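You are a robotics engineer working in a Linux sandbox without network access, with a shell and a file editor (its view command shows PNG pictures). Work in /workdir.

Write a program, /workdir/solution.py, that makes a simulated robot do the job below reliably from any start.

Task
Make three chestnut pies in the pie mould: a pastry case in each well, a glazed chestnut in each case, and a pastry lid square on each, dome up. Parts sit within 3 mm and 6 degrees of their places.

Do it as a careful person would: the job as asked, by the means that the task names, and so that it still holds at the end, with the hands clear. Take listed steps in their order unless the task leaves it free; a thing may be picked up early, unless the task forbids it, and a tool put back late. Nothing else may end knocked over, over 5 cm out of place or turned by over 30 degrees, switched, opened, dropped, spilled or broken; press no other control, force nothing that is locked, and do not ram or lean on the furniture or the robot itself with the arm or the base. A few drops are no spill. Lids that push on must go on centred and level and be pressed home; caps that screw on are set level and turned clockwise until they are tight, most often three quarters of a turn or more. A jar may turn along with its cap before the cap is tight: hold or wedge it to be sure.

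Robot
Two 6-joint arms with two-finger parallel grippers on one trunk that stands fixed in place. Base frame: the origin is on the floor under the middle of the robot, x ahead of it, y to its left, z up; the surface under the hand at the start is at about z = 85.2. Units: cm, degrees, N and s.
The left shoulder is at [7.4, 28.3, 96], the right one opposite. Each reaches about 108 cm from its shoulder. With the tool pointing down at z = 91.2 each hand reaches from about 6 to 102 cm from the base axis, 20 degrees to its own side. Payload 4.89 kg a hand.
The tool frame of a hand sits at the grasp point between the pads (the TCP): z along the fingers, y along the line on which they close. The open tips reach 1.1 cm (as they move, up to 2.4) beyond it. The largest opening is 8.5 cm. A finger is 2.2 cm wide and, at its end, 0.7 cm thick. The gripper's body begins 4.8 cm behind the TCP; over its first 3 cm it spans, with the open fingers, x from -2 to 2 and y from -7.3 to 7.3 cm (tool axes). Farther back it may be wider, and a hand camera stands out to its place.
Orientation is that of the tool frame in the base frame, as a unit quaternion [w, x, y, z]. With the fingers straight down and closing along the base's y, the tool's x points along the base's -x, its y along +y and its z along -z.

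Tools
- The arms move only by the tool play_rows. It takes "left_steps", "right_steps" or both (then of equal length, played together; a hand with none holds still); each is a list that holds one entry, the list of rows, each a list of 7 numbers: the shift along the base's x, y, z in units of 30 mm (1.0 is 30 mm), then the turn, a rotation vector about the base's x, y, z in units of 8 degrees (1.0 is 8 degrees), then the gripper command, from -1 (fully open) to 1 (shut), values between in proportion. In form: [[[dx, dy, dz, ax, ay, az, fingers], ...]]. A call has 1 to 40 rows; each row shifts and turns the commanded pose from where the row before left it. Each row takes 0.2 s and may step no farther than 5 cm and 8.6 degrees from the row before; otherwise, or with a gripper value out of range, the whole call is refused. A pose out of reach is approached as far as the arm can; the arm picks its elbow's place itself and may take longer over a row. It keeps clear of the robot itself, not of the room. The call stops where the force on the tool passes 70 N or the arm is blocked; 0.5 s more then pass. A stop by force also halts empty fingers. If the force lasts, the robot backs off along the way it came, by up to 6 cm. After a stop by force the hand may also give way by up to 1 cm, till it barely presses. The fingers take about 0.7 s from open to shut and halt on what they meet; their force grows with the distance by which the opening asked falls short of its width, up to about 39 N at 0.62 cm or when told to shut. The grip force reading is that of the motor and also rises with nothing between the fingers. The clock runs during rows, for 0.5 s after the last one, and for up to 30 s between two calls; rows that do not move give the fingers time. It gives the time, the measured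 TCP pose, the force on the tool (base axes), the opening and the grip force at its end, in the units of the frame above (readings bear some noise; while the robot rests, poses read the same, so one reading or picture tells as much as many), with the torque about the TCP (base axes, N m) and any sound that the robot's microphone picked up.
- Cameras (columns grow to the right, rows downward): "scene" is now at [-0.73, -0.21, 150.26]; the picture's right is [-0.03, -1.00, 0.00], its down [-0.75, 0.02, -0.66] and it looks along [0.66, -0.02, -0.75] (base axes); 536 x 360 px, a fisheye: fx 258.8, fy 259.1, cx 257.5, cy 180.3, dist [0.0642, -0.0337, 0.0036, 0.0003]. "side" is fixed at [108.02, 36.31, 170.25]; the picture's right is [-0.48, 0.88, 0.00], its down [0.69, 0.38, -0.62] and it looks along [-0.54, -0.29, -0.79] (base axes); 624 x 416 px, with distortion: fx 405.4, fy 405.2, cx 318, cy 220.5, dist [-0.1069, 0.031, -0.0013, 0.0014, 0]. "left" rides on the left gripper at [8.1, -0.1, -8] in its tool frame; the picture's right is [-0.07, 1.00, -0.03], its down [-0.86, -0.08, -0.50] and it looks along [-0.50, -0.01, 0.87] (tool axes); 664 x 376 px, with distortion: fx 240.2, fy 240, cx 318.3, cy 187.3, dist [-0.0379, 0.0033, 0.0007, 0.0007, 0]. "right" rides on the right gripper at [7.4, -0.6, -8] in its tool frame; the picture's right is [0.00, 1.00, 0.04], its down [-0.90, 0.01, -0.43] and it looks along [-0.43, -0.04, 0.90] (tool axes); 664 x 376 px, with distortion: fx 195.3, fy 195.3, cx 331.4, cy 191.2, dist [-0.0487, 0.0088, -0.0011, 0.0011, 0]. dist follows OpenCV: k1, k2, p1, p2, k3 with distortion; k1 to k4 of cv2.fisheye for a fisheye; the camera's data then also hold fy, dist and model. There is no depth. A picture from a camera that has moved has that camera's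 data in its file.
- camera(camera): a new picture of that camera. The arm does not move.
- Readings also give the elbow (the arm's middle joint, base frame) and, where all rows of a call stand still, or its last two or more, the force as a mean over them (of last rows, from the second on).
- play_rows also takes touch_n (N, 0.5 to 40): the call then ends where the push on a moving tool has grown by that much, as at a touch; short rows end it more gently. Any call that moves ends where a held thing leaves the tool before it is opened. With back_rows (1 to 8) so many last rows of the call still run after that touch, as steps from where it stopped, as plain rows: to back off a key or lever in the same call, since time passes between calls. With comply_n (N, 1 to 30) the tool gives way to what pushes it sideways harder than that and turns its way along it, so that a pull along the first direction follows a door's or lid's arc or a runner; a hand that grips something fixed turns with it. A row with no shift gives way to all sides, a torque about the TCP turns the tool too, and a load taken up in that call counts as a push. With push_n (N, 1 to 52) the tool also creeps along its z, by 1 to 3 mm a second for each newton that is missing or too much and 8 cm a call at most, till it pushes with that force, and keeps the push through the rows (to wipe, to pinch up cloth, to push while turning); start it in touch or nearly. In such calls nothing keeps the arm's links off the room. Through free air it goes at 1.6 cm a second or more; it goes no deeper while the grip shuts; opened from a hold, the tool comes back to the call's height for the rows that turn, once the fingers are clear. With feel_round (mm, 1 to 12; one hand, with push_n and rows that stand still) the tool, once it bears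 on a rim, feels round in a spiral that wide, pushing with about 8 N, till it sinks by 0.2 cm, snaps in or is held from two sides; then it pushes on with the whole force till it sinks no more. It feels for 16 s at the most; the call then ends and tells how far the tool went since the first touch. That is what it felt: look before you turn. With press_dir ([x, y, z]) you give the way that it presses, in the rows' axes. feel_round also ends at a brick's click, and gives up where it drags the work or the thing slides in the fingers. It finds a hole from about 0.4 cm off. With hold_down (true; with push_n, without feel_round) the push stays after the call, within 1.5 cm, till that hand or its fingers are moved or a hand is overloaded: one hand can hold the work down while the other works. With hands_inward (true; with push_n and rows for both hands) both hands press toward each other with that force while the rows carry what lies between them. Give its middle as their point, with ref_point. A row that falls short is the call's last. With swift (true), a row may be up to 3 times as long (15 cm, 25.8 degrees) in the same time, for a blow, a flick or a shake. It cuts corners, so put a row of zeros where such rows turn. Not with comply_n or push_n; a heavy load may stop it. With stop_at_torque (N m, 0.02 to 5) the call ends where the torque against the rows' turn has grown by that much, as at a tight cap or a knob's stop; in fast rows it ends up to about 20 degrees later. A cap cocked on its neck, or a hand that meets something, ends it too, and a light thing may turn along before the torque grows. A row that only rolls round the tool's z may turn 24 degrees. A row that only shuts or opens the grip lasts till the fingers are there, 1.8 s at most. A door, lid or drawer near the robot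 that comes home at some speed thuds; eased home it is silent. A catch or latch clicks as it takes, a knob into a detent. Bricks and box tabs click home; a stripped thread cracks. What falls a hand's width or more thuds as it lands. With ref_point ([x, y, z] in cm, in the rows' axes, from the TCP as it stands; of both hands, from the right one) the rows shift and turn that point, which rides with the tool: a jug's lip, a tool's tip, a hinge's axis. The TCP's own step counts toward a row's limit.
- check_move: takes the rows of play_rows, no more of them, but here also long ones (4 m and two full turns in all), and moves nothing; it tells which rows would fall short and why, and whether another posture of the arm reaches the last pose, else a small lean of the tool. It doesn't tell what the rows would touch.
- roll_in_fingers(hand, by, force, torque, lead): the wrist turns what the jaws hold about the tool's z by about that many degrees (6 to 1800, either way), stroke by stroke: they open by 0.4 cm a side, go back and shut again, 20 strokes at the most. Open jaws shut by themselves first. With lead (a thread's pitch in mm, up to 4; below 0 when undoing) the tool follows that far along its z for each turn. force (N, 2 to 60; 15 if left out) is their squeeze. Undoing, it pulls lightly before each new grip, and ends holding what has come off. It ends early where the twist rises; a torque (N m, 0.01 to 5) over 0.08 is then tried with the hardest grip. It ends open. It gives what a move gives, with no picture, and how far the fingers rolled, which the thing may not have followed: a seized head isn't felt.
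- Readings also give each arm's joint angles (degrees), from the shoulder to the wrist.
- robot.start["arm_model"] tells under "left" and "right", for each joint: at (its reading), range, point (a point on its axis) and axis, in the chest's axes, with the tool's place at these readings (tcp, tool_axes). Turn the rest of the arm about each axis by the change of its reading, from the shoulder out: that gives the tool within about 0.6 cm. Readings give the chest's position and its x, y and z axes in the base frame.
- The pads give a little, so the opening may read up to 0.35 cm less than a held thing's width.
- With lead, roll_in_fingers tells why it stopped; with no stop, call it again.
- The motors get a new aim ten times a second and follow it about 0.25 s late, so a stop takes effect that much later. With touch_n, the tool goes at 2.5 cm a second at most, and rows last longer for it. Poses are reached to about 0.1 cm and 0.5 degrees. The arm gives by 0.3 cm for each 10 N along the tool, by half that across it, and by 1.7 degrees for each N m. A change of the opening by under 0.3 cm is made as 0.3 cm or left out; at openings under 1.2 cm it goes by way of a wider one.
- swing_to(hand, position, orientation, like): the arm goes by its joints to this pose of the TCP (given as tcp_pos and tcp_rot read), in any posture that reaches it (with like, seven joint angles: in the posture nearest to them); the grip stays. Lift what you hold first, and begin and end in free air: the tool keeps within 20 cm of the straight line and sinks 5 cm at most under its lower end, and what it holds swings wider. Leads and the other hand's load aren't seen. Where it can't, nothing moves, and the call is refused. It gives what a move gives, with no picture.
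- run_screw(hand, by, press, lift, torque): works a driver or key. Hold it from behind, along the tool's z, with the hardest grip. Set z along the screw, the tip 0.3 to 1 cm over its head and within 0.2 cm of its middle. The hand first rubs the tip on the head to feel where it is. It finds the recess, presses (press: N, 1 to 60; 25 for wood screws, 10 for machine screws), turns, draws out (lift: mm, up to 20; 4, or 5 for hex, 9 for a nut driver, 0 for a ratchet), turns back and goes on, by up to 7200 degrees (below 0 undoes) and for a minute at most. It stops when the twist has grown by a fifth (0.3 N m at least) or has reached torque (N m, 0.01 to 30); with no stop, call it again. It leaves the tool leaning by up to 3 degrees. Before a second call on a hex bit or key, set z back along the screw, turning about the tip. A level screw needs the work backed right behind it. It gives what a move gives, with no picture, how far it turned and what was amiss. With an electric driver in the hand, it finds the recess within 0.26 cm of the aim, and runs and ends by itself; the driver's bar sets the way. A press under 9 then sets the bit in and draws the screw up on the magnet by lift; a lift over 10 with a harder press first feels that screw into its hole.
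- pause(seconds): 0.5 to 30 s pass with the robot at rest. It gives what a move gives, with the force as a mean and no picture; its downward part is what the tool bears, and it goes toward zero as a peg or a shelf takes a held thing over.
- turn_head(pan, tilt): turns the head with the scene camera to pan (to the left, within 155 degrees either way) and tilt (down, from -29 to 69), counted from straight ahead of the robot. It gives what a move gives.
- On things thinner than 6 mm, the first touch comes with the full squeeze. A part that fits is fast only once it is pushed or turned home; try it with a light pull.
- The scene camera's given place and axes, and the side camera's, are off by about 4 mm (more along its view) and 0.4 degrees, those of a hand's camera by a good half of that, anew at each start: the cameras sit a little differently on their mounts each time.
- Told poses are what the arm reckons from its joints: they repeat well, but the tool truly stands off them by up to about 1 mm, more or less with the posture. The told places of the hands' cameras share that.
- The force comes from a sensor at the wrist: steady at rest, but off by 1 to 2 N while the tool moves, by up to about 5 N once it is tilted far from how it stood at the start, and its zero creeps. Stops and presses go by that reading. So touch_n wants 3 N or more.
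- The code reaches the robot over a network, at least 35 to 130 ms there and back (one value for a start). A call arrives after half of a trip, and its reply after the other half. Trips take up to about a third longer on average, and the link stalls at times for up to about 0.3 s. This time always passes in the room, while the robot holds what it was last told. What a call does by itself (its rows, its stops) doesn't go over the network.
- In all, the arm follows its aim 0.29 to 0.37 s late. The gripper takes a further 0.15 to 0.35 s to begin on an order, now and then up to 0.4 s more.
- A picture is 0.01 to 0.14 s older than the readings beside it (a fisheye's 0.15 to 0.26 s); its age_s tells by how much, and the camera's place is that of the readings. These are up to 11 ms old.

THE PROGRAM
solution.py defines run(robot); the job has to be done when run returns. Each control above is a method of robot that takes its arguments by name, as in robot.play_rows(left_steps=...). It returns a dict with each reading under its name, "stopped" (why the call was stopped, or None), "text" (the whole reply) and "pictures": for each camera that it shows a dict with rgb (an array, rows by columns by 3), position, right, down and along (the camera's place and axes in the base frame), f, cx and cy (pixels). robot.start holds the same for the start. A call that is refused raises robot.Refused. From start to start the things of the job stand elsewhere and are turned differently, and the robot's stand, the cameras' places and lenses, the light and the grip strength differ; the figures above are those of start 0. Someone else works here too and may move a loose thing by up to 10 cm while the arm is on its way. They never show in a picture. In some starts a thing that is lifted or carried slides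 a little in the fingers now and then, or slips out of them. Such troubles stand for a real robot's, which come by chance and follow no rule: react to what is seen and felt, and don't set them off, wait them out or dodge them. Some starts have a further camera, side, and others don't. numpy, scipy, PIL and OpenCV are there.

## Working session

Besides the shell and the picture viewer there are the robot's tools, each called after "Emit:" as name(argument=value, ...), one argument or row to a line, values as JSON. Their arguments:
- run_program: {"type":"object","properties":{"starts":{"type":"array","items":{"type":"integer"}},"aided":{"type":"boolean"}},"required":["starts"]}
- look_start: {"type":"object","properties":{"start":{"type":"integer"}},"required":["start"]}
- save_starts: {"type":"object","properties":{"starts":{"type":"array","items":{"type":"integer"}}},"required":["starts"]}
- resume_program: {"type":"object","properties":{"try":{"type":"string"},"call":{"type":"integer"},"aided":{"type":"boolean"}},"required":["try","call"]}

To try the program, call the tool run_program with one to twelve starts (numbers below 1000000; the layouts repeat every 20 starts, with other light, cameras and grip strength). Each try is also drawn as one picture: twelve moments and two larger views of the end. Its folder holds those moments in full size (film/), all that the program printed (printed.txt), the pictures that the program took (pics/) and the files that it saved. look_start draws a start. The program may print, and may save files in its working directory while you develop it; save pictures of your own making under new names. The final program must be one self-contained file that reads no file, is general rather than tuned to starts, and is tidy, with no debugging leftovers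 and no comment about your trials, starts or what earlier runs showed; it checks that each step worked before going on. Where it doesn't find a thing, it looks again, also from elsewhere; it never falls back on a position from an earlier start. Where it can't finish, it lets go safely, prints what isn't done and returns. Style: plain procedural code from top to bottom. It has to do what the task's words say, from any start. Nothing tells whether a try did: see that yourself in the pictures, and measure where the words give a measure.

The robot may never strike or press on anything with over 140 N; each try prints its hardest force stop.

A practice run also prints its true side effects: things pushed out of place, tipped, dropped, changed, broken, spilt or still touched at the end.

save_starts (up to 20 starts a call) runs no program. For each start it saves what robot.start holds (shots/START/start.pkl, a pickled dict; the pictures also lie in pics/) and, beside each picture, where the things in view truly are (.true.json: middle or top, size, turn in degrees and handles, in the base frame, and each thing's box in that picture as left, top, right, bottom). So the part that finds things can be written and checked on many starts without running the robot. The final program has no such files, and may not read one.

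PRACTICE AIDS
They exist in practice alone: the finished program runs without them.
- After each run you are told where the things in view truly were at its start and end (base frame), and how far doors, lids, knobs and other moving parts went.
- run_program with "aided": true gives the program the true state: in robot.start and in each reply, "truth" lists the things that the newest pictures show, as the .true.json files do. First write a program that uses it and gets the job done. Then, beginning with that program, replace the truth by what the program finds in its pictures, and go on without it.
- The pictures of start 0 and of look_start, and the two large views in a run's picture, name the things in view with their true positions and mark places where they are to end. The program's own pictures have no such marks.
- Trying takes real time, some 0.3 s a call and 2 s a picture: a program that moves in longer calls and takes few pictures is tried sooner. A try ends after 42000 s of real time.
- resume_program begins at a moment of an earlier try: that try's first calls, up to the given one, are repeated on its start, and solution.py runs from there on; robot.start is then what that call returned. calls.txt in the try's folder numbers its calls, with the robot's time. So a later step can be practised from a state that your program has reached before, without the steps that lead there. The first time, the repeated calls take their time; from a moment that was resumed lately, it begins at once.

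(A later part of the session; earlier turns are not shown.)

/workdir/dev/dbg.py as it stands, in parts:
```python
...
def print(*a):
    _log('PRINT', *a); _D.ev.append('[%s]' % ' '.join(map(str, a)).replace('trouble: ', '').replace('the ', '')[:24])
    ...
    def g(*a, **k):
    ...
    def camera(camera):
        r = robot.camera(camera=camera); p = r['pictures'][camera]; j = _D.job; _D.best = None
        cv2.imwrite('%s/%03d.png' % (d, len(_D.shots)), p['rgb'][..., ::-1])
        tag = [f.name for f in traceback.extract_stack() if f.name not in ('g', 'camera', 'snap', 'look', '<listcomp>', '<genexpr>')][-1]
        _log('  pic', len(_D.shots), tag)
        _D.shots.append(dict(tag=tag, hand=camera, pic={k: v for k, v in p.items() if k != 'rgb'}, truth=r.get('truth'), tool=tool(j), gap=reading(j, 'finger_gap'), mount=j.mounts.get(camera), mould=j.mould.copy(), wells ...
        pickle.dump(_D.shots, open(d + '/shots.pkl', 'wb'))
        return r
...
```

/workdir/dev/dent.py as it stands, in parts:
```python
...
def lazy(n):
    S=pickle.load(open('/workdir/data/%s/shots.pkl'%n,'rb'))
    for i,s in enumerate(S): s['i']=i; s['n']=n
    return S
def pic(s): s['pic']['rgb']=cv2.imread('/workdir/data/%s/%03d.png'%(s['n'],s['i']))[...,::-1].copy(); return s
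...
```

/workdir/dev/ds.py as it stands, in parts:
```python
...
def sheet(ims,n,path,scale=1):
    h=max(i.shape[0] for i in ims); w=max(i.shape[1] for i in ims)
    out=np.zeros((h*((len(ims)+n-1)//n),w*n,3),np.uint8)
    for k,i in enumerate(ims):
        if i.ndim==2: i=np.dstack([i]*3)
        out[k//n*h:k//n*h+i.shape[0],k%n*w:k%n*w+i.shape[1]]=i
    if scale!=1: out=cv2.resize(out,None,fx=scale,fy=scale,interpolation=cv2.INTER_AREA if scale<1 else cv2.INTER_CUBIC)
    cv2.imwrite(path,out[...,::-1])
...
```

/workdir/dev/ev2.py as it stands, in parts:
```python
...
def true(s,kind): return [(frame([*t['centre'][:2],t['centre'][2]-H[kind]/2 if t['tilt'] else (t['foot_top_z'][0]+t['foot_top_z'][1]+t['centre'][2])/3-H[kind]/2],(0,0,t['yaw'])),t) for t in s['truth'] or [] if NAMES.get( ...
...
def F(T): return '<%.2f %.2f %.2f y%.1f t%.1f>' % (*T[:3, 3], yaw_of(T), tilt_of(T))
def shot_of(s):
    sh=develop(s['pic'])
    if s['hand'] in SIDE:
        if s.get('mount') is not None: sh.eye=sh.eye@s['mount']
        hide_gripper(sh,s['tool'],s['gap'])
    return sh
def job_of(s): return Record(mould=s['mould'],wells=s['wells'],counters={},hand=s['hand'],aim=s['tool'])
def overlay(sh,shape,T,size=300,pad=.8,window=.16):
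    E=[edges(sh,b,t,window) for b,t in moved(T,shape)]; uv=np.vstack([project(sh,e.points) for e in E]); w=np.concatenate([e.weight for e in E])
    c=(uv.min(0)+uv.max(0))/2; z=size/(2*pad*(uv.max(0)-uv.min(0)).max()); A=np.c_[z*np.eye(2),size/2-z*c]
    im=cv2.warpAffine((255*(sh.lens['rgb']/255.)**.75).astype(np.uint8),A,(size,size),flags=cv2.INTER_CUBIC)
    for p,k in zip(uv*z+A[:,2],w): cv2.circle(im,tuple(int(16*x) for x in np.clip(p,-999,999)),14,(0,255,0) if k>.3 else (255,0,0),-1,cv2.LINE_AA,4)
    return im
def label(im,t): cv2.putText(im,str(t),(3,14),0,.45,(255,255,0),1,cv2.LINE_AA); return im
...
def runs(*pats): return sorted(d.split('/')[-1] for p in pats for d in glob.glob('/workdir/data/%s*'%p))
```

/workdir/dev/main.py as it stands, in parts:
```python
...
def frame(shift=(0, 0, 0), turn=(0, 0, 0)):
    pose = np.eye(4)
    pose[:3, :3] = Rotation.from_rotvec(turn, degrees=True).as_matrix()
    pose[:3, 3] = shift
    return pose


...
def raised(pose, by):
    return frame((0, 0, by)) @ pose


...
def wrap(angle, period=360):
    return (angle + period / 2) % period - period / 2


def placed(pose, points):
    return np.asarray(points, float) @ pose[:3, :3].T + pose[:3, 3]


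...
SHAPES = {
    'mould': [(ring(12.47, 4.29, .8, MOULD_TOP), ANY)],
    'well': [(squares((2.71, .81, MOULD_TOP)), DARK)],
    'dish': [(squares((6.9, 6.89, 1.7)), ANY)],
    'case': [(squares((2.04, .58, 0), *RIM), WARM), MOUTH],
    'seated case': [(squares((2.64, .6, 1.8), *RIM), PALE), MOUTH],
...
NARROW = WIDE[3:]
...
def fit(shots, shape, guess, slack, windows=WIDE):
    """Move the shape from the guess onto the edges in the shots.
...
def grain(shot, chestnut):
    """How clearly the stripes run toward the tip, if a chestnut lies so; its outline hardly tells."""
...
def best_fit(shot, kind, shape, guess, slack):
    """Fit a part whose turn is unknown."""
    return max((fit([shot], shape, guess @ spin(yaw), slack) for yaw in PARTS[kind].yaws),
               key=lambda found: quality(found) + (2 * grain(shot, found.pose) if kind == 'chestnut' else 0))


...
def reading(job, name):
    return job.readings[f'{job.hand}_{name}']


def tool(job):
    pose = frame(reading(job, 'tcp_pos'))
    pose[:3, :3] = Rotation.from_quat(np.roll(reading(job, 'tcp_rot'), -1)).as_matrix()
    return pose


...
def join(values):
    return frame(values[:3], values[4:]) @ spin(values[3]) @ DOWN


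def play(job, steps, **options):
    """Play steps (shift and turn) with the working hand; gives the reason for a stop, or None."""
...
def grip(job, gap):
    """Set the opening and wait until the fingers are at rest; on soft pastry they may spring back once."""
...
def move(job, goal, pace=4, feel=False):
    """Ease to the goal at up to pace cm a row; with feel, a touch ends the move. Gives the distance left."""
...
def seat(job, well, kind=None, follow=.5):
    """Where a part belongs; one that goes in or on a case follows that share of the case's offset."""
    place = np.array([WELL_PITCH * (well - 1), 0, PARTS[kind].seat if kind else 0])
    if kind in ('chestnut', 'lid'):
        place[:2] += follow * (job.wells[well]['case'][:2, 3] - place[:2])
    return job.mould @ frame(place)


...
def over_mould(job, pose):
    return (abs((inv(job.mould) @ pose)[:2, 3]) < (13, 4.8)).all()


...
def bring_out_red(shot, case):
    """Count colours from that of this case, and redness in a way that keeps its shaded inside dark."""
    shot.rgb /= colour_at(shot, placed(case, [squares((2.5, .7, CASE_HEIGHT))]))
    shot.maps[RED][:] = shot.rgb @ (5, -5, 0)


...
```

```bash
cd /workdir/dev; grep -n "pic.*inspect" ../runs/046_start606/log.txt | tr '\n' ';'; cat > t55.py <<'E'
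from dent import *
S=lazy('046_start606'); ims=[]
T=frame((52.3,23.5,84.96),(0,0,-121))
for s in S:
    if s['tag']!='inspect' or not 265<s['clock']<445: continue
    j=job_of(s); p=placed(s['tool'],(4,0,9)); w=min(range(3),key=lambda w:norm(seat(j,w)[:3,3]-p))
    if w!=2: continue
    sh=shot_of(pic(s)); bring_out_red(sh,j.mould@j.wells[2]['case'])
    f=best_fit(sh,'chestnut',SHAPES['chestnut'],seat(j,2,'chestnut'),(1,1,0,0,0,40)); g=fit([sh],SHAPES['chestnut'],T,(1,1,0,0,0,40),NARROW)
    print(s['i'],F(j.mould),F(f.pose),f.outer,grain(sh,f.pose),'|',F(g.pose),g.outer,grain(sh,T))
    sh.lens['rgb']=(255*(sh.lens['rgb']/255.)**.7).astype(np.uint8)
    ims+=[overlay(sh,SHAPES['chestnut'],f.pose,400,1),overlay(sh,SHAPES['chestnut'],T,400,1)]
sheet(ims,2,'/workdir/v/n606.png')
E
python3 t55.py; awk '/BRING  lid/{c++} c>=1' ../runs/046_start606/log.txt | grep "PLACE\|STOP\|grip 6.6\|in_hand" | cut -c1-150
```

```text
64:118   pic 21 inspect;83:156   pic 25 inspect;102:192   pic 29 inspect;107:193   pic 30 inspect;111:195   pic 31 inspect;115:197   pic 32 inspect;147:260   pic 39 inspect;151:273   pic 40 inspect;170:310   pic 44 inspect;174:325   pic 45 inspect;178:343   pic 46 inspect;208:401   pic 52 inspect;212:416   pic 53 inspect;216:436   pic 54 inspect;221:438   pic 55 inspect;225:440   pic 56 inspect;229:442   pic 57 inspect;249:485   pic 62 inspect;267:520   pic 66 inspect;285:554   pic 70 inspect;290:557   pic 71 inspect;294:559   pic 72 inspect;298:561   pic 73 inspect;40 <53.47 31.30 84.16 y-98.6 t0.0> <52.38 23.11 84.96 y-99.0 t0.0> 0.7557471929017596 0.45317054 | <52.39 23.32 84.96 y-127.0 t0.0> 0.38807988349686173 0.47600734
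57 <53.52 31.34 84.16 y-98.7 t0.0> <52.35 23.08 84.96 y-101.6 t0.0> 0.761985217124807 0.46640518 | <52.43 23.33 84.96 y-125.1 t0.0> 0.4023350496748411 0.44741148
460    grip 6.60 6.65 0.1 [0.4, 0.3, 0.6] <53.79 7.44 90.74 y1.9 t0.1> err [-0.04  0.   -0.02]
467 PLACE  lid way(left c0 <53.83 7.44 84.85 y91.8 t0.0> q270 lean0 w0)
473    in_hand <-0.00 -0.01 -0.04 y0.3 t0.7>  o0.37 i0.97 s0.65 5.28 1.2
481    grip 6.60 6.55 0.1 [0.4, -0.1, 0.7] <54.84 39.47 89.63 y-9.2 t0.9> err [ 0.03  0.04 -0.02]
495    grip 6.60 6.65 0.1 [0.9, -0.2, 0.4] <42.73 8.38 90.76 y-60.8 t0.3> err [-0.04  0.01  0.  ]
502 PLACE  lid way(left c0 <42.77 8.37 84.84 y29.1 t0.0> q270 lean0 w1)
508    in_hand <0.03 -0.01 -0.08 y0.1 t0.6>  o0.58 i0.97 s0.64 5.28 1.2
516    grip 6.60 6.55 0.0 [0.6, 0.4, 0.5] <53.57 31.40 89.69 y-8.8 t0.8> err [ 0.07 -0.01  0.04]
530    grip 6.60 6.65 0.2 [0.2, 0.3, 0.4] <33.99 8.63 90.75 y-68.7 t0.4> err [ 0.02 -0.01 -0.01]
537 PLACE  lid way(left c0 <33.97 8.64 84.85 y21.3 t0.0> q270 lean0 w2)
542    in_hand <-0.01 -0.01 -0.06 y0.1 t0.4>  o0.59 i0.97 s0.65 5.28 1.4
550    grip 6.60 6.55 0.1 [0.5, -0.1, 0.5] <52.35 23.23 89.63 y-8.5 t0.4> err [ 0.05 -0.01 -0.02]
```

View /workdir/v/n606.png

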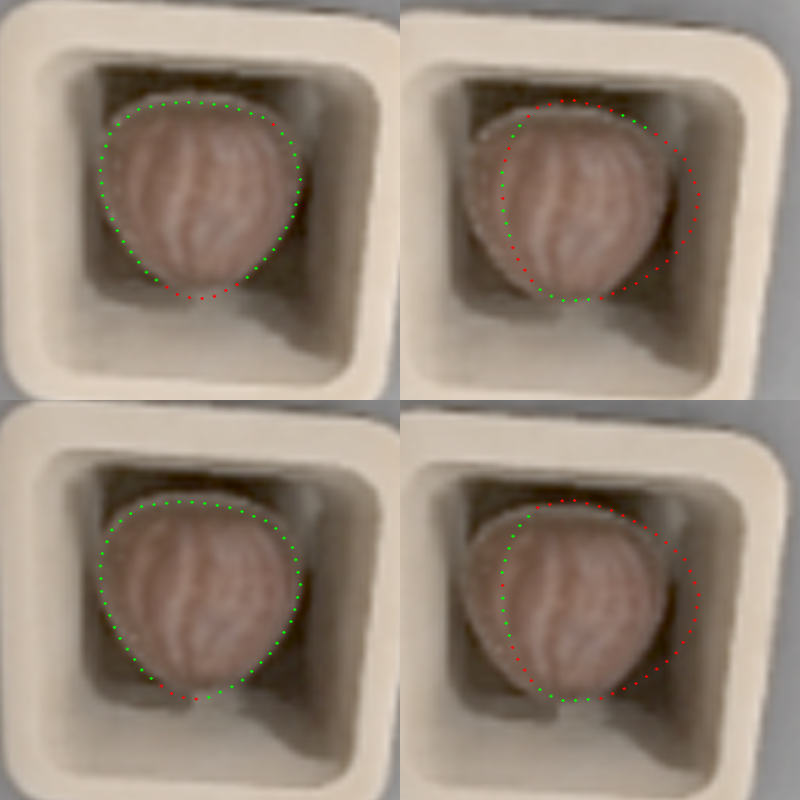

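```bash
cd /workdir/dev; cat > t56.py <<'E'
from dent import *
tot=0
for n in runs('0'):
    try: S=lazy(n)
    except Exception: continue
    last={}
    for s in S:
        if not s.get('truth'): continue
        M=true(s,'mould')
        if not M: continue
        M=M[0][0]
        for T,t in true(s,'chestnut'):
            d=inv(M)@T; w=round(d[0,3]/8.2)
            if abs(w)>1 or abs(d[1,3])>1 or abs(d[0,3]-8.2*w)>1 or abs(d[2,3]-.8)>.3: continue
            v=np.r_[t['centre'][:2],t['yaw'],M[:2,3]]
            lids=any(over_mould(Record(mould=M),L) for L,_ in true(s,'lid'))
            if w in last:
                u,i0,l0=last[w]; at=norm(placed(s['tool'],(4,0,9))[:2]-T[:2,3])<3 and s['tag']=='inspect'
                if (norm((v-u)[:2])>.15 or abs(wrap(v[2]-u[2]))>2) and norm((v-u)[3:])<.2 and (lids or not at): print(n,'w',w,i0,s['i'],s['tag'],'lids' if lids else '',(v-u)[:3])
                tot+= lids and not l0
            last[w]=v,s['i'],lids
print(tot)
E
python3 t56.py; for r in ../runs/04[56]*; do echo -n "${r: -3} "; awk '/REVIEW  chestnut/{c=1} c' $r/log.txt | grep "inspect ('chestnut" | sed 's/.*chestnut., \(.\)) <\(\S*\) \(\S*\) \S* \(\S*\).*/w\1 \2 \3 \4 |/' | tr '\n' ' '; echo; done
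```

```text
510 w0 -0.10 0.01 y168.9 | w1 0.06 0.06 y8.8 | w2 -0.04 0.03 y11.7 | 
511 w0 0.02 0.14 y-167.5 | w1 0.04 0.15 y-3.2 | w2 -0.03 0.19 y0.2 | 
512 w0 0.11 -0.06 y-1.1 | w1 -0.05 0.11 y178.7 | w2 0.01 -0.07 y-178.2 | 
513 w0 0.05 0.00 y-8.3 | w1 0.06 0.01 y173.2 | w2 -0.02 -0.07 y3.7 | 
514 w0 -0.08 -0.02 y6.7 | w1 0.06 0.05 y-0.0 | w2 -0.10 0.09 y4.7 | 
515 w0 0.09 -0.07 y-3.5 | w1 -0.04 0.04 y4.0 | w2 0.03 -0.06 y-174.0 | 
516 w0 0.06 0.07 y-179.8 | w1 0.01 0.10 y2.1 | w2 0.12 -0.06 y-20.6 | 
517 w0 -0.11 0.14 y177.7 | w1 -0.01 -0.03 y-176.2 | w2 -0.10 0.07 y-4.3 | 
518 w0 0.11 -0.07 y-6.9 | w1 -0.03 0.12 y174.3 | w2 -0.02 -0.05 y152.5 | 
519 w0 0.14 0.01 y-6.8 | w1 0.08 0.13 y1.4 | w2 0.07 -0.04 y-178.3 | 
600 w0 -0.08 0.03 y13.5 | w1 0.03 -0.09 y-176.8 | w2 -0.01 -0.11 y-177.5 | 
601 w0 -0.08 0.13 y8.8 | w1 0.04 0.06 y-8.5 | w2 -0.17 -0.03 y167.0 | 
602 w0 -0.02 -0.05 y18.2 | w1 -0.01 0.13 y167.9 | w2 -0.17 0.02 y-179.1 | 
603 w0 -0.02 -0.03 y-178.4 | w1 -0.11 -0.08 y-175.4 | w2 0.07 -0.07 y-13.0 | 
604 w0 -0.22 0.06 y159.9 | w0 -0.09 0.06 y152.0 | w1 -0.08 0.02 y-19.7 | w2 0.08 -0.01 y2.1 | 
605 w0 -0.02 0.15 y-168.8 | w1 0.06 0.07 y-179.0 | w2 -0.04 0.11 y-179.0 | 
606 w0 0.13 0.00 y-9.4 | w1 0.04 0.04 y-1.6 | w2 0.09 0.12 y-2.7 | 
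607 w0 -0.01 0.01 y1.0 | w1 -0.03 -0.01 y-4.6 | w2 0.00 -0.08 y-172.0 | 
608 w0 -0.04 -0.05 y-174.8 | w1 -0.01 -0.00 y-2.3 | w2 0.03 0.05 y178.7 | 
609 w0 -0.14 -0.07 y167.3 | w1 -0.01 0.06 y4.7 | w2 0.07 0.10 y1.3 | Traceback (most recent call last):
  File "/workdir/dev/t56.py", line 18, in <module>
    u,i0,l0=last[w]; at=norm(placed(s['tool'],(4,0,9))[:2]-T[:2,3])<3 and s['tag']=='inspect'
                             ~~~~~~^^^^^^^^^^^^^^^^^^^
  File "/workdir/dev/main.py", line 59, in placed
    return np.asarray(points, float) @ pose[:3, :3].T + pose[:3, 3]
                                       ~~~~^^^^^^^^
TypeError: 'NoneType' object is not subscriptable
```

```bash
cd /workdir/dev; sed -i "s/if not s.get('truth'): continue/if not s.get('truth'): continue\n        if s.get('tool') is None: s['tool']=np.eye(4)/" t56.py; python3 t56.py; sed -n 229,300p ../runs/046_start606/log.txt | grep -v "spot_parts\|grip 6.6\|pick  ->\|place  ->\|check  ->" | cut -c1-130
```

```text
019_start200 w 0 63 64 place lids [0.2 0.1 0. ]
019_start200 w -1 63 64 place lids [0.2 0.1 0. ]
024_start200 w -1 76 77 inspect lids [-0.2 -0.1  0. ]
105
442   pic 57 inspect
442    track True <53.49 31.30 84.20 y-98.7 t0.0> o0.74 i0.92 s1.00
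442    inspect ('chestnut', 2) <0.09 0.12 0.80 y-2.7 t0.0> 84.96 y-101.4 t0.0> o0.76 i0.76 s1.00 TRUE None
448   pic 58 overviews
448 BRING  lid [(44 9 0.78), (35 9 0.77), (55 8 0.73), (18 3 0.32)]
454   pic 59 bring
454 PICK  lid way(left c0 <53.83 7.44 84.85 y91.8 t0.0> q270 lean0 w0) 
457   pic 60 pick
467    grip 5.25 5.28 1.7 [0.9, 0.2, 2.2] <53.84 7.43 86.89 y1.9 t0.1> err [ 0.01 -0.   -0.01]
467 PLACE  lid way(left c0 <53.83 7.44 84.85 y91.8 t0.0> q270 lean0 w0)
473   pic 61 place
473    in_hand <-0.00 -0.01 -0.04 y0.3 t0.7>  o0.37 i0.97 s0.65 5.28 1.2
473    track True <53.55 31.33 84.15 y-98.8 t0.0> o0.76 i0.80 s0.78
485   pic 62 inspect
485    track True <53.57 31.34 84.13 y-98.6 t0.0> o0.91 i0.87 s1.00
485    inspect ('lid', 0) <-0.00 0.02 3.30 y-0.5 t0.0>  87.62 y-98.9 t0.8> o0.92 i0.96 s1.00 TRUE None
485 BRING  lid [(35 9 0.77), (18 3 0.32), (43 8 1.00)]
489   pic 63 bring
489 PICK  lid way(left c0 <42.77 8.37 84.84 y29.1 t0.0> q270 lean0 w1) 
492   pic 64 pick
502    grip 5.25 5.28 1.7 [0.8, 0.4, 1.7] <42.76 8.34 86.98 y-60.8 t0.3> err [-0.02 -0.04  0.06]
502 PLACE  lid way(left c0 <42.77 8.37 84.84 y29.1 t0.0> q270 lean0 w1)
508   pic 65 place
508    in_hand <0.03 -0.01 -0.08 y0.1 t0.6>  o0.58 i0.97 s0.64 5.28 1.2
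508    track True <53.54 31.34 84.19 y-98.8 t0.0> o0.70 i0.83 s0.78
520   pic 66 inspect
520    track True <53.51 31.34 84.18 y-98.7 t0.0> o0.92 i0.90 s1.00
520    inspect ('lid', 1) <-0.04 0.03 3.30 y0.1 t0.0>  87.68 y-98.6 t1.2> o0.85 i0.96 s1.00 TRUE None
520 BRING  lid [(18 3 0.32), (34 9 1.00)]
524   pic 67 bring
524 PICK  lid way(left c0 <33.97 8.64 84.85 y21.3 t0.0> q270 lean0 w2) 
527   pic 68 pick
537    grip 5.25 5.28 1.4 [0.8, -0.3, 2.0] <33.96 8.64 86.95 y-68.7 t0.3> err [-0.02 -0.    0.02]
537 PLACE  lid way(left c0 <33.97 8.64 84.85 y21.3 t0.0> q270 lean0 w2)
542   pic 69 place
542    in_hand <-0.01 -0.01 -0.06 y0.1 t0.4>  o0.59 i0.97 s0.65 5.28 1.4
542    track True <53.48 31.31 84.23 y-98.7 t0.0> o0.60 i0.87 s0.80
554   pic 70 inspect
554    track True <53.47 31.30 84.21 y-98.6 t0.0> o0.87 i0.96 s1.00
554    inspect ('lid', 2) <0.01 0.05 3.30 y0.3 t0.0>  87.57 y-98.3 t0.7> o0.98 i0.98 s1.00 TRUE None
554 REVIEW  lid
557   pic 71 inspect
557    track True <53.56 31.33 84.16 y-98.6 t0.0> o0.90 i0.93 s1.00
557    inspect ('lid', 0) <-0.01 0.03 3.30 y-0.6 t0.0>  87.65 y-99.0 t0.8> o0.92 i0.96 s1.00 TRUE None
559   pic 72 inspect
559    track True <53.52 31.33 84.18 y-98.6 t0.0> o0.91 i0.97 s1.00
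559    inspect ('lid', 1) <-0.05 0.03 3.30 y-0.1 t0.0>  87.68 y-98.6 t1.1> o0.85 i0.96 s1.00 TRUE None
561   pic 73 inspect
561    track True <53.47 31.31 84.19 y-98.6 t0.0> o0.88 i0.97 s1.00
561    inspect ('lid', 2) <0.00 0.04 3.30 y0.2 t0.0>  87.57 y-98.3 t0.6> o0.98 i0.98 s1.00 TRUE None
```

```bash
cd /workdir/dev; cat > t55.py <<'E'
from dent import *
S=lazy('046_start606'); ims=[]
T=frame((52.35,23.08,84.96),(0,0,-101))
for i in (57,59,61,62,63,65,66,69):
    sh=shot_of(pic(S[i])); sh.lens['rgb']=(255*(sh.lens['rgb']/255.)**.7).astype(np.uint8)
    try: ims.append(label(overlay(sh,SHAPES['chestnut'],T,280,1.2),i))
    except Exception as e: print(i,e)
sheet(ims,4,'/workdir/v/n606.png')
E
python3 t55.py
```

```text
(no output)
```

View /workdir/v/n606.png

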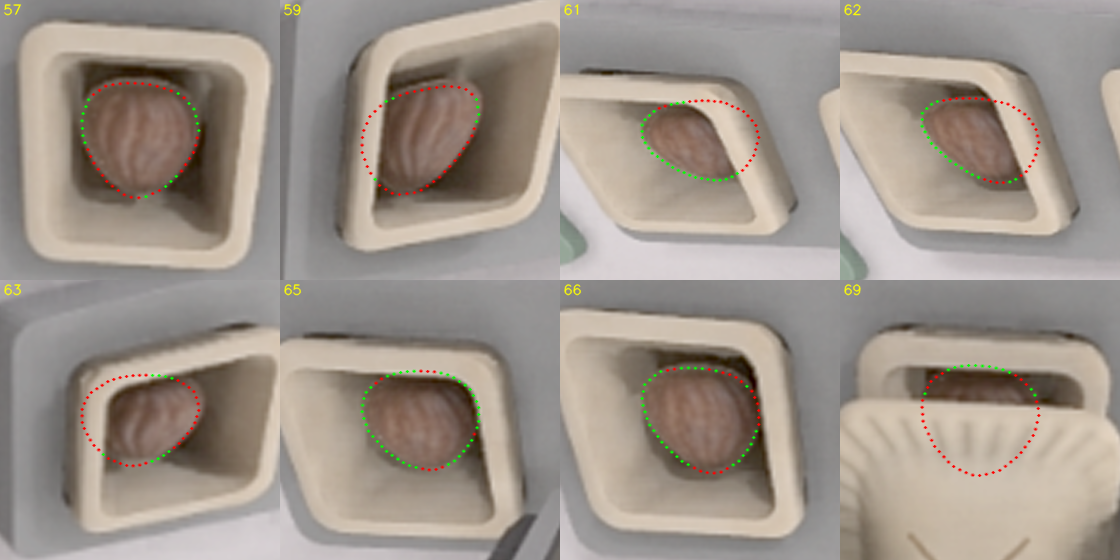

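```bash
cd /workdir; awk '$2>535 && $2<558' runs/046_start606/calls.txt | tr '\n' ';'; cat > solution.py <<'E'
def run(robot):
    def show(tag):
        r = robot.camera(camera='left')
        print(tag, r['clock'], r['left_tcp_pos'], r['left_finger_gap'], r['left_ft_force'], [(t['name'][-4:], t['centre'], t['yaw'], t['tilt']) for t in r['truth'] if abs(t['centre'][0] - 52.3) < 1 and abs(t['centre'][1] - 23.2) < 1])
    show('a')
    robot.pause(seconds=20)
    show('b')
E
```

```text
316 535.9 s play_rows;317 536.8 s play_rows;318 538.8 s play_rows;319 542.1 s play_rows;320 542.3 s camera;321 544.6 s play_rows;322 547.8 s play_rows;323 549.1 s play_rows;324 550.1 s play_rows;325 551.6 s play_rows;326 552.6 s play_rows;327 554.4 s play_rows;328 554.5 s camera;329 556.8 s play_rows;330 557.1 s camera;
```

Emit:
resume_program(
  try="046_start606",
  call=320,
  aided=true,
)

```text
start 606: the program crashed; ended at 542 s after 1 calls; force stops 0; side effects: mp lid1 is still touched; picture: runs/047_start606/film.png
truly, at the start (base frame, cm): pie mould middle [53.5, 31.3, 85.3], turned -99.0 degrees; pastry case middle [26.5, 54.9, 86.0], turned 121.0 degrees; glazed chestnut middle [35.8, 34.8, 85.8], turned -73.0 degrees; pastry lid middle [34.0, 8.6, 85.7], turned 21.0 degrees; pastry case middle [37.9, 55.5, 86.3], turned 123.0 degrees; glazed chestnut middle [29.2, 37.1, 85.8], turned 15.0 degrees; pastry lid middle [42.8, 8.3, 85.7], turned 119.0 degrees; pastry case middle [49.2, 55.5, 86.3], turned -102.0 degrees; glazed chestnut middle [31.5, 33.0, 85.8], turned -97.0 degrees; pastry lid middle [53.8, 7.4, 85.7], turned 2.0 degrees; green board middle [44.0, 8.0, 84.5], turned 91.0 degrees; blue board middle [42.7, 56.8, 84.5], turned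 85.0 degrees; scale power button middle [57.7, 65.0, 86.0], slid to -0.0 (shut 0.0, open 0.2); kitchen scale middle [54.1, 70.5, 85.3], turned 83.0 degrees; shallow chestnut dish middle [32.3, 36.9, 85.0], turned 97.0 degrees; scale tare button middle [58.0, 74.7, 86.0], slid to -0.0 (shut 0.0, open 0.2)
truly, at the end (base frame, cm): pie mould middle [53.5, 31.3, 85.3], turned -99.0 degrees; pastry case middle [53.5, 31.4, 86.1], turned 81.0 degrees; glazed chestnut middle [52.3, 23.1, 86.1], turned -97.0 degrees; pastry lid middle [52.3, 23.2, 91.0], turned 81.0 degrees; pastry case middle [52.3, 23.2, 86.1], turned 81.0 degrees; glazed chestnut middle [54.7, 39.3, 86.1], turned -96.0 degrees; pastry lid middle [53.6, 31.4, 88.4], turned 171.0 degrees; pastry case middle [54.8, 39.4, 86.1], turned 171.0 degrees; glazed chestnut middle [53.4, 31.3, 86.1], turned -96.0 degrees; pastry lid middle [54.8, 39.4, 88.4], turned -9.0 degrees; green board middle [44.0, 8.0, 84.5], turned 91.0 degrees; shallow chestnut dish middle [32.3, 36.9, 85.0], turned 97.0 degrees; small pan support middle [75.7, 40.6, 86.9], turned 91.0 degrees; blue board middle [42.7, 56.8, 84.5], turned 85.0 degrees; large pan support middle [91.6, 27.4, 86.9], turned 95.0 degrees; scale power button middle [57.7, 65.0, 86.0], slid to -0.0 (shut 0.0, open 0.2)
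truly, parts that move: scale power button slides from 0 (shut) to 2 (open) mm: -0 at the start, -0 to -0 on the way, -0 at the end; scale tare button slides from 0 (shut) to 2 (open) mm: -0 at the start, -0 to -0 on the way, -0 at the end
Traceback (most recent call last):
  File "solution.py", line 5, in run
    show('a')
    ~~~~^^^^^
  File "solution.py", line 4, in show
    print(tag, r['clock'], r['left_tcp_pos'], r['left_finger_gap'], r['left_ft_force'], [(t['name'][-4:], t['centre'], t['yaw'], t['tilt']) for t in r['truth'] if abs(t['centre'][0] - 52.3) < 1 and abs(t['centre'][1] - 23.2) < 1])
               ~^^^^^^^^^
KeyError: 'clock'
```

```bash
cd /workdir; cat > solution.py <<'E'
def run(robot):
    r = robot.start
    print([r.get('left_' + k) for k in ('tcp_pos', 'finger_gap', 'finger_force', 'ft_force')])
    raise SystemExit('probe only')
E
```

```text
(no output)
```

Emit:
resume_program(
  try="046_start606",
  call=322,
  aided=true,
)

```text
start 606: the program crashed; ended at 548 s after 0 calls; force stops 0; side effects: mp lid1 is still touched; picture: runs/048_start606/film.png
truly, at the start (base frame, cm): pie mould middle [53.5, 31.3, 85.3], turned -99.0 degrees; pastry case middle [26.5, 54.9, 86.0], turned 121.0 degrees; glazed chestnut middle [35.8, 34.8, 85.8], turned -73.0 degrees; pastry lid middle [34.0, 8.6, 85.7], turned 21.0 degrees; pastry case middle [37.9, 55.5, 86.3], turned 123.0 degrees; glazed chestnut middle [29.2, 37.1, 85.8], turned 15.0 degrees; pastry lid middle [42.8, 8.3, 85.7], turned 119.0 degrees; pastry case middle [49.2, 55.5, 86.3], turned -102.0 degrees; glazed chestnut middle [31.5, 33.0, 85.8], turned -97.0 degrees; pastry lid middle [53.8, 7.4, 85.7], turned 2.0 degrees; green board middle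 [44.0, 8.0, 84.5], turned 91.0 degrees; blue board middle [42.7, 56.8, 84.5], turned 85.0 degrees; scale power button middle [57.7, 65.0, 86.0], slid to -0.0 (shut 0.0, open 0.2); kitchen scale middle [54.1, 70.5, 85.3], turned 83.0 degrees; shallow chestnut dish middle [32.3, 36.9, 85.0], turned 97.0 degrees; scale tare button middle [58.0, 74.7, 86.0], slid to -0.0 (shut 0.0, open 0.2)
truly, at the end (base frame, cm): pie mould middle [53.5, 31.3, 85.3], turned -99.0 degrees; pastry case middle [53.5, 31.4, 86.1], turned 81.0 degrees; glazed chestnut middle [52.3, 23.1, 86.1], turned -97.0 degrees; pastry lid middle [52.3, 23.2, 88.4], turned 81.0 degrees; pastry case middle [52.3, 23.2, 86.1], turned 81.0 degrees; pastry lid middle [53.6, 31.4, 88.4], turned 171.0 degrees; pastry case middle [54.8, 39.4, 86.1], turned 171.0 degrees; pastry lid middle [54.8, 39.4, 88.4], turned -9.0 degrees; green board middle [44.0, 8.0, 84.5], turned 91.0 degrees; shallow chestnut dish middle [32.3, 36.9, 85.0], turned 97.0 degrees; small pan support middle [75.7, 40.6, 86.9], turned 91.0 degrees; blue board middle [42.7, 56.8, 84.5], turned 85.0 degrees; large pan support middle [91.6, 27.4, 86.9], turned 95.0 degrees; scale power button middle [57.7, 65.0, 86.0], slid to -0.0 (shut 0.0, open 0.2)
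truly, parts that move: scale power button slides from 0 (shut) to 2 (open) mm: -0 at the start, -0 to -0 on the way, -0 at the end; scale tare button slides from 0 (shut) to 2 (open) mm: -0 at the start, -0 to -0 on the way, -0 at the end
[[52.35, 23.21, 89.63], 5.28, 1.2, [0.6, 0.1, 1.7]]
probe only
```

Emit:
resume_program(
  try="046_start606",
  call=324,
  aided=true,
)

```text
start 606: the program crashed; ended at 550 s after 0 calls; force stops 0; side effects: none; picture: runs/049_start606/film.png
truly, at the start (base frame, cm): pie mould middle [53.5, 31.3, 85.3], turned -99.0 degrees; pastry case middle [26.5, 54.9, 86.0], turned 121.0 degrees; glazed chestnut middle [35.8, 34.8, 85.8], turned -73.0 degrees; pastry lid middle [34.0, 8.6, 85.7], turned 21.0 degrees; pastry case middle [37.9, 55.5, 86.3], turned 123.0 degrees; glazed chestnut middle [29.2, 37.1, 85.8], turned 15.0 degrees; pastry lid middle [42.8, 8.3, 85.7], turned 119.0 degrees; pastry case middle [49.2, 55.5, 86.3], turned -102.0 degrees; glazed chestnut middle [31.5, 33.0, 85.8], turned -97.0 degrees; pastry lid middle [53.8, 7.4, 85.7], turned 2.0 degrees; green board middle [44.0, 8.0, 84.5], turned 91.0 degrees; blue board middle [42.7, 56.8, 84.5], turned 85.0 degrees; scale power button middle [57.7, 65.0, 86.0], slid to -0.0 (shut 0.0, open 0.2); kitchen scale middle [54.1, 70.5, 85.3], turned 83.0 degrees; shallow chestnut dish middle [32.3, 36.9, 85.0], turned 97.0 degrees; scale tare button middle [58.0, 74.7, 86.0], slid to -0.0 (shut 0.0, open 0.2)
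truly, at the end (base frame, cm): pie mould middle [53.5, 31.3, 85.3], turned -99.0 degrees; pastry case middle [53.5, 31.4, 86.1], turned 81.0 degrees; glazed chestnut middle [52.3, 23.5, 86.1], turned -121.0 degrees; pastry lid middle [52.3, 23.2, 88.4], turned 81.0 degrees; pastry case middle [52.3, 23.3, 86.1], turned 81.0 degrees; pastry lid middle [53.6, 31.4, 88.4], turned 171.0 degrees; pastry case middle [54.8, 39.4, 86.1], turned 171.0 degrees; pastry lid middle [54.8, 39.4, 88.4], turned -9.0 degrees; green board middle [44.0, 8.0, 84.5], turned 91.0 degrees; shallow chestnut dish middle [32.3, 36.9, 85.0], turned 97.0 degrees; small pan support middle [75.7, 40.6, 86.9], turned 91.0 degrees; blue board middle [42.7, 56.8, 84.5], turned 85.0 degrees; large pan support middle [91.6, 27.4, 86.9], turned 95.0 degrees; scale power button middle [57.7, 65.0, 86.0], slid to -0.0 (shut 0.0, open 0.2)
truly, parts that move: scale power button slides from 0 (shut) to 2 (open) mm: -0 at the start, -0 to -0 on the way, -0 at the end; scale tare button slides from 0 (shut) to 2 (open) mm: -0 at the start, -0 to -0 on the way, -0 at the end
[[52.35, 23.21, 89.63], 6.55, 0.1, [0.5, -0.1, 0.5]]
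probe only
```

```bash
cd /workdir; cat > dev/e50.py <<'E'


def run(robot):
    job = Record(robot=robot, readings=dict(robot.start), hand='left', gap=5.25, left_at=None)
    job.aim = base = tool(job); log = open('log.txt', 'w'); res = {}
    def state():
        T = {t['name'][-3:]: np.r_[t['centre'], t['yaw']] for t in robot.camera(camera='left')['truth'] if abs(t['centre'][0] - 52.3) < 2 and abs(t['centre'][1] - 23.2) < 2}
        return T
    for rep in range(8):
        for dz, steps in ((.15, (6.6,)), (0, (6.6,)), (-.08, (6.6,)), (.15, (5.6, 5.95, 6.6)), (0, (5.6, 5.95, 6.6)), (-.08, (5.6, 5.95, 6.6))):
            move(job, raised(job.aim, .4), pace=.3); a = state(); f0 = reading(job, 'ft_force')[2]
            goal = frame(np.r_[(a['ase'] - a['lid'])[:2], 0]) @ raised(job.aim, (base - job.aim)[2, 3] + dz)
            move(job, raised(goal, .4), pace=.3); move(job, goal, pace=.12, feel=True); f = reading(job, 'ft_force')[2]; a = state()
            for g in steps[:-1]:
                job.gap = g; play(job, np.zeros((1, 6)))
            grip(job, steps[-1]); b = state()
            d = {k: np.round(b[k] - a[k], 1) for k in a if k in b}
            print(dz, len(steps), round(f - f0, 1), d, file=log, flush=True)
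            res.setdefault((dz, len(steps)), []).append('%.0fN:' % (f - f0) + ','.join('%s%.0f/%.0f' % (k[0], 10 * norm(v[:2]), v[3]) for k, v in d.items() if norm(v[:2]) + abs(v[3]) > 0))
            move(job, frame(np.r_[(b['lid'] - a['lid'])[:2], (base - job.aim)[2, 3] + .06]) @ job.aim, pace=.2); grip(job, 5.25)
    for k, v in res.items(): print(k, *v)
    raise SystemExit('probe only')
E
cat dev/main.py dev/e50.py > solution.py
```

```text
(no output)
```

Emit:
resume_program(
  try="046_start606",
  call=322,
  aided=true,
)

```text
start 606: the program crashed; ended at 1124 s after 578 calls; force stops 0; side effects: mp lid1 is still touched; picture: runs/050_start606/film.png
truly, at the start (base frame, cm): pie mould middle [53.5, 31.3, 85.3], turned -99.0 degrees; pastry case middle [26.5, 54.9, 86.0], turned 121.0 degrees; glazed chestnut middle [35.8, 34.8, 85.8], turned -73.0 degrees; pastry lid middle [34.0, 8.6, 85.7], turned 21.0 degrees; pastry case middle [37.9, 55.5, 86.3], turned 123.0 degrees; glazed chestnut middle [29.2, 37.1, 85.8], turned 15.0 degrees; pastry lid middle [42.8, 8.3, 85.7], turned 119.0 degrees; pastry case middle [49.2, 55.5, 86.3], turned -102.0 degrees; glazed chestnut middle [31.5, 33.0, 85.8], turned -97.0 degrees; pastry lid middle [53.8, 7.4, 85.7], turned 2.0 degrees; green board middle [44.0, 8.0, 84.5], turned 91.0 degrees; blue board middle [42.7, 56.8, 84.5], turned 85.0 degrees; scale power button middle [57.7, 65.0, 86.0], slid to -0.0 (shut 0.0, open 0.2); kitchen scale middle [54.1, 70.5, 85.3], turned 83.0 degrees; shallow chestnut dish middle [32.3, 36.9, 85.0], turned 97.0 degrees; scale tare button middle [58.0, 74.7, 86.0], slid to -0.0 (shut 0.0, open 0.2)
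truly, at the end (base frame, cm): pie mould middle [53.5, 31.3, 85.3], turned -99.0 degrees; pastry case middle [53.5, 31.4, 86.1], turned 81.0 degrees; glazed chestnut middle [52.3, 23.0, 86.1], turned -98.0 degrees; pastry lid middle [52.3, 23.3, 88.4], turned 81.0 degrees; pastry case middle [52.3, 23.2, 86.1], turned 80.0 degrees; pastry lid middle [53.6, 31.4, 88.4], turned 171.0 degrees; pastry case middle [54.8, 39.4, 86.1], turned 171.0 degrees; pastry lid middle [54.8, 39.4, 88.4], turned -9.0 degrees; green board middle [44.0, 8.0, 84.5], turned 91.0 degrees; shallow chestnut dish middle [32.3, 36.9, 85.0], turned 97.0 degrees; small pan support middle [75.7, 40.6, 86.9], turned 91.0 degrees; blue board middle [42.7, 56.8, 84.5], turned 85.0 degrees; large pan support middle [91.6, 27.4, 86.9], turned 95.0 degrees; scale power button middle [57.7, 65.0, 86.0], slid to -0.0 (shut 0.0, open 0.2)
truly, parts that move: scale power button slides from 0 (shut) to 2 (open) mm: -0 at the start, -0 to -0 on the way, -0 at the end; scale tare button slides from 0 (shut) to 2 (open) mm: -0 at the start, -0 to -0 on the way, -0 at the end
(0.15, 1) 1N: -0N: 1N: 1N: 0N: 0N: -0N: -1N:
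(0, 1) 2N: 2N: -0N: 3N: 1N: 2N: 3N: 2N:
(-0.08, 1) 4N: 2N: 2N:n1/0,a1/0 3N: 2N: 2N: 3N: 3N:
(0.15, 3) 1N: 0N: 1N: -0N:l1/0 1N: -0N: 0N: 0N:
(0, 3) 3N: 3N: 3N:a1/0 2N: 2N: 2N: 2N: 2N:
(-0.08, 3) 2N: 3N: 2N:n1/0 2N: 3N: 2N: 1N:n1/0 3N:
probe only
```

```bash
cd /workdir; sed -i "s/for rep in range(8)/for rep in range(16)/; s/for dz, steps in (.*:$/for dz, steps in ((.12, (6.6,)), (.24, (6.6,)), (.36, (6.6,))):/; s/'%.0fN:' % (f - f0)/'.'/" dev/e50.py; grep -n "for dz" dev/e50.py; cat dev/main.py dev/e50.py > solution.py
```

```text
10:        for dz, steps in ((.12, (6.6,)), (.24, (6.6,)), (.36, (6.6,))):
```

Emit:
resume_program(
  try="046_start606",
  call=322,
  aided=true,
)

```text
start 606: the program crashed; ended at 1070 s after 534 calls; force stops 0; side effects: mp lid1 is still touched; picture: runs/051_start606/film.png
truly, at the start (base frame, cm): pie mould middle [53.5, 31.3, 85.3], turned -99.0 degrees; pastry case middle [26.5, 54.9, 86.0], turned 121.0 degrees; glazed chestnut middle [35.8, 34.8, 85.8], turned -73.0 degrees; pastry lid middle [34.0, 8.6, 85.7], turned 21.0 degrees; pastry case middle [37.9, 55.5, 86.3], turned 123.0 degrees; glazed chestnut middle [29.2, 37.1, 85.8], turned 15.0 degrees; pastry lid middle [42.8, 8.3, 85.7], turned 119.0 degrees; pastry case middle [49.2, 55.5, 86.3], turned -102.0 degrees; glazed chestnut middle [31.5, 33.0, 85.8], turned -97.0 degrees; pastry lid middle [53.8, 7.4, 85.7], turned 2.0 degrees; green board middle [44.0, 8.0, 84.5], turned 91.0 degrees; blue board middle [42.7, 56.8, 84.5], turned 85.0 degrees; scale power button middle [57.7, 65.0, 86.0], slid to -0.0 (shut 0.0, open 0.2); kitchen scale middle [54.1, 70.5, 85.3], turned 83.0 degrees; shallow chestnut dish middle [32.3,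 36.9, 85.0], turned 97.0 degrees; scale tare button middle [58.0, 74.7, 86.0], slid to -0.0 (shut 0.0, open 0.2)
truly, at the end (base frame, cm): pie mould middle [53.5, 31.3, 85.3], turned -99.0 degrees; pastry case middle [53.5, 31.4, 86.1], turned 81.0 degrees; glazed chestnut middle [52.3, 22.6, 86.1], turned -123.0 degrees; pastry lid middle [52.1, 23.1, 88.4], turned 81.0 degrees; pastry case middle [52.1, 23.1, 86.1], turned 80.0 degrees; pastry lid middle [53.6, 31.4, 88.4], turned 171.0 degrees; pastry case middle [54.8, 39.4, 86.1], turned 171.0 degrees; pastry lid middle [54.8, 39.4, 88.4], turned -9.0 degrees; green board middle [44.0, 8.0, 84.5], turned 91.0 degrees; shallow chestnut dish middle [32.3, 36.9, 85.0], turned 97.0 degrees; small pan support middle [75.7, 40.6, 86.9], turned 91.0 degrees; blue board middle [42.7, 56.8, 84.5], turned 85.0 degrees; large pan support middle [91.6, 27.4, 86.9], turned 95.0 degrees; scale power button middle [57.7, 65.0, 86.0], slid to -0.0 (shut 0.0, open 0.2)
truly, parts that move: scale power button slides from 0 (shut) to 2 (open) mm: -0 at the start, -0 to -0 on the way, -0 at the end; scale tare button slides from 0 (shut) to 2 (open) mm: -0 at the start, -0 to -0 on the way, -0 at the end
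(0.12, 1) . . .n1/10,a1/1 . . . .l1/0 . . . .n4/-9,a0/2 . . . . .
(0.24, 1) . . . . . . . . . . . . .l0/2 . . .
(0.36, 1) . . . .n1/0 . . . .n1/0,l1/-1,a1/-1 . . .l1/0 . .l0/1 . . .
probe only
```

```bash
cd /workdir; grep -n "^0.12" runs/051_start606/log.txt | sed 's/array//g' | cut -c1-140 | sed -n '2,4p;10,12p'; cat > dev/e50.py <<'E'


def run(robot):
    job = Record(robot=robot, readings=dict(robot.start), hand='left', gap=5.25, left_at=None)
    job.aim = base = tool(job); log = open('log.txt', 'w'); res = {}; rng = np.random.default_rng(1)
    def state():
        return {t['name'][-3:]: np.r_[t['centre'], t['yaw']] for t in robot.camera(camera='left')['truth'] if abs(t['centre'][0] - 52.3) < 2.5 and abs(t['centre'][1] - 23.2) < 2.5}
    for rep in range(70):
        for dz, steps in product((-.03, .12, .27), ((6.6,), (5.6, 5.95, 6.6))):
            z = dz + rng.uniform(-.06, .06)
            move(job, raised(job.aim, .5), pace=.4); a = state(); f0 = reading(job, 'ft_force')[2]
            goal = frame(np.r_[(a['ase'] - a['lid'])[:2], 0]) @ raised(job.aim, (base - job.aim)[2, 3] + z)
            goal[:3, :3] = base[:3, :3]
            move(job, goal, pace=.12, feel=True); f = reading(job, 'ft_force')[2]; g0 = reading(job, 'finger_gap'), reading(job, 'finger_force')
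            for g in steps[:-1]:
                job.gap = g; play(job, np.zeros((1, 6)))
            grip(job, steps[-1]); b = state()
            d = {k: np.round(b[k] - a[k], 1) for k in a if k in b}
            text = ','.join('%s%.0f/%.0f' % (k[0], 10 * norm(v[:2]), v[3]) for k, v in d.items() if norm(v[:2]) > .15 or abs(v[3]) > 1)
            print(dz, len(steps), '%.2f' % (tool(job) - base)[2, 3], round(f - f0, 1), g0, a['lid'][2], text, file=log, flush=True)
            res.setdefault((dz, len(steps)), []).append(text)
            move(job, frame(np.r_[(b['lid'][:2] + (.05, .01) - job.aim[:2, 3]), (base - job.aim)[2, 3] + .03]) @ job.aim, pace=.2); grip(job, 5.25)
    for k, v in res.items(): print(k, *filter(None, v))
    raise SystemExit('probe only')
E
cat dev/main.py dev/e50.py > solution.py
```

```text
4:0.12 1 0.5 {'nut': ([0., 0., 0., 0.]), 'lid': ([ 0. ,  0. , -0.1,  0. ]), 'ase': ([0., 0., 0., 0.])}
7:0.12 1 1.3 {'nut': ([-0.1, -0.1,  0. , 10. ]), 'lid': ([0., 0., 0., 0.]), 'ase': ([-0.1,  0. ,  0. ,  1. ])}
10:0.12 1 1.1 {'nut': ([0., 0., 0., 0.]), 'lid': ([0., 0., 0., 0.]), 'ase': ([0., 0., 0., 0.])}
28:0.12 1 0.5 {'nut': ([0., 0., 0., 0.]), 'lid': ([ 0. ,  0. , -0.1,  0. ]), 'ase': ([0., 0., 0., 0.])}
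31:0.12 1 0.2 {'nut': ([ 0.2,  0.4,  0. , -9. ]), 'lid': ([0., 0., 0., 0.]), 'ase': ([0., 0., 0., 2.])}
34:0.12 1 0.4 {'nut': ([0., 0., 0., 0.]), 'lid': ([0., 0., 0., 0.]), 'ase': ([0., 0., 0., 0.])}
```

Emit:
resume_program(
  try="046_start606",
  call=322,
  aided=true,
)

```text
start 606: the program crashed; ended at 5146 s after 4246 calls; force stops 0; side effects: mp lid1 is still touched; picture: runs/052_start606/film.png
truly, at the start (base frame, cm): pie mould middle [53.5, 31.3, 85.3], turned -99.0 degrees; pastry case middle [26.5, 54.9, 86.0], turned 121.0 degrees; glazed chestnut middle [35.8, 34.8, 85.8], turned -73.0 degrees; pastry lid middle [34.0, 8.6, 85.7], turned 21.0 degrees; pastry case middle [37.9, 55.5, 86.3], turned 123.0 degrees; glazed chestnut middle [29.2, 37.1, 85.8], turned 15.0 degrees; pastry lid middle [42.8, 8.3, 85.7], turned 119.0 degrees; pastry case middle [49.2, 55.5, 86.3], turned -102.0 degrees; glazed chestnut middle [31.5, 33.0, 85.8], turned -97.0 degrees; pastry lid middle [53.8, 7.4, 85.7], turned 2.0 degrees; green board middle [44.0, 8.0, 84.5], turned 91.0 degrees; blue board middle [42.7, 56.8, 84.5], turned 85.0 degrees; scale power button middle [57.7, 65.0, 86.0], slid to -0.0 (shut 0.0, open 0.2); kitchen scale middle [54.1, 70.5, 85.3], turned 83.0 degrees; shallow chestnut dish middle [32.3, 36.9, 85.0], turned 97.0 degrees; scale tare button middle [58.0, 74.7, 86.0], slid to -0.0 (shut 0.0, open 0.2)
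truly, at the end (base frame, cm): pie mould middle [53.5, 31.3, 85.3], turned -99.0 degrees; pastry case middle [53.5, 31.4, 86.1], turned 82.0 degrees; glazed chestnut middle [52.0, 22.7, 85.8], turned -119.0 degrees; pastry lid middle [52.1, 23.0, 88.2], turned -98.0 degrees; pastry case middle [52.1, 23.0, 86.1], turned 81.0 degrees; glazed chestnut middle [54.8, 39.2, 86.1], turned -94.0 degrees; pastry lid middle [53.3, 32.2, 88.4], turned 167.0 degrees; pastry case middle [54.9, 39.3, 86.1], turned 171.0 degrees; glazed chestnut middle [53.5, 31.2, 86.1], turned -100.0 degrees; pastry lid middle [50.6, 44.6, 86.3], turned -51.0 degrees; green board middle [44.0, 8.0, 84.5], turned 91.0 degrees; shallow chestnut dish middle [32.3, 36.9, 85.0], turned 97.0 degrees; small pan support middle [75.7, 40.6, 86.9], turned 91.0 degrees; blue board middle [42.7, 56.8, 84.5], turned 85.0 degrees; large pan support middle [91.6, 27.4, 86.9], turned 95.0 degrees; scale power button middle [57.7, 65.0, 86.0], slid to -0.0 (shut 0.0, open 0.2)
truly, parts that move: scale power button slides from 0 (shut) to 2 (open) mm: -0 at the start, -0 to -0 on the way, -0 at the end; scale tare button slides from 0 (shut) to 2 (open) mm: -0 at the start, -0 to -0 on the way, -0 at the end
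(-0.03, 1) n7/-10 l2/0 l2/-1 l2/0 l2/0 n4/5,a1/-2 l2/1 l4/0 a1/-4 l4/0 l2/0 l2/0
(-0.03, 3) n1/-5 l2/1 l2/-1 l2/0 l2/0 l2/0 n2/1 l2/1 l3/0 l2/0 l2/0 l2/0 l2/0 n6/327 a2/1 l2/0 l3/0 n4/-15,l2/0 l2/-1
(0.12, 1) l2/0 l2/0 l2/-1 l2/1 l2/0 l2/0 l2/1 l2/-1 l2/0 l2/-1 l3/0 l3/-2 l2/1 l2/0 l3/0
(0.12, 3) l2/-1 l2/0 l2/1 l2/1 l2/0 l2/0 l2/-1 l2/-1 l2/0 l2/0 l2/1 l2/0 l2/1 l2/0 n3/-3,l7/-178,a3/-1
(0.27, 1) l2/-1 l2/-1 l2/1 l2/-1 n3/-2,l3/0,a1/-2 l1/-2 l2/1 l1/-2 l2/1 l2/0 l4/-1 l2/0 l2/1 l2/0 l8/0
(0.27, 3) n1/2,l2/0 l2/-1 l2/-1 l3/0 l2/-1 l2/1 l3/0 l1/2 l2/0 l2/1 l2/-1 l2/0 l2/0 l3/-1 l2/2,a0/2 l2/0 l2/1 l2/1 l2/0 l2/0 l2/0
probe only
```

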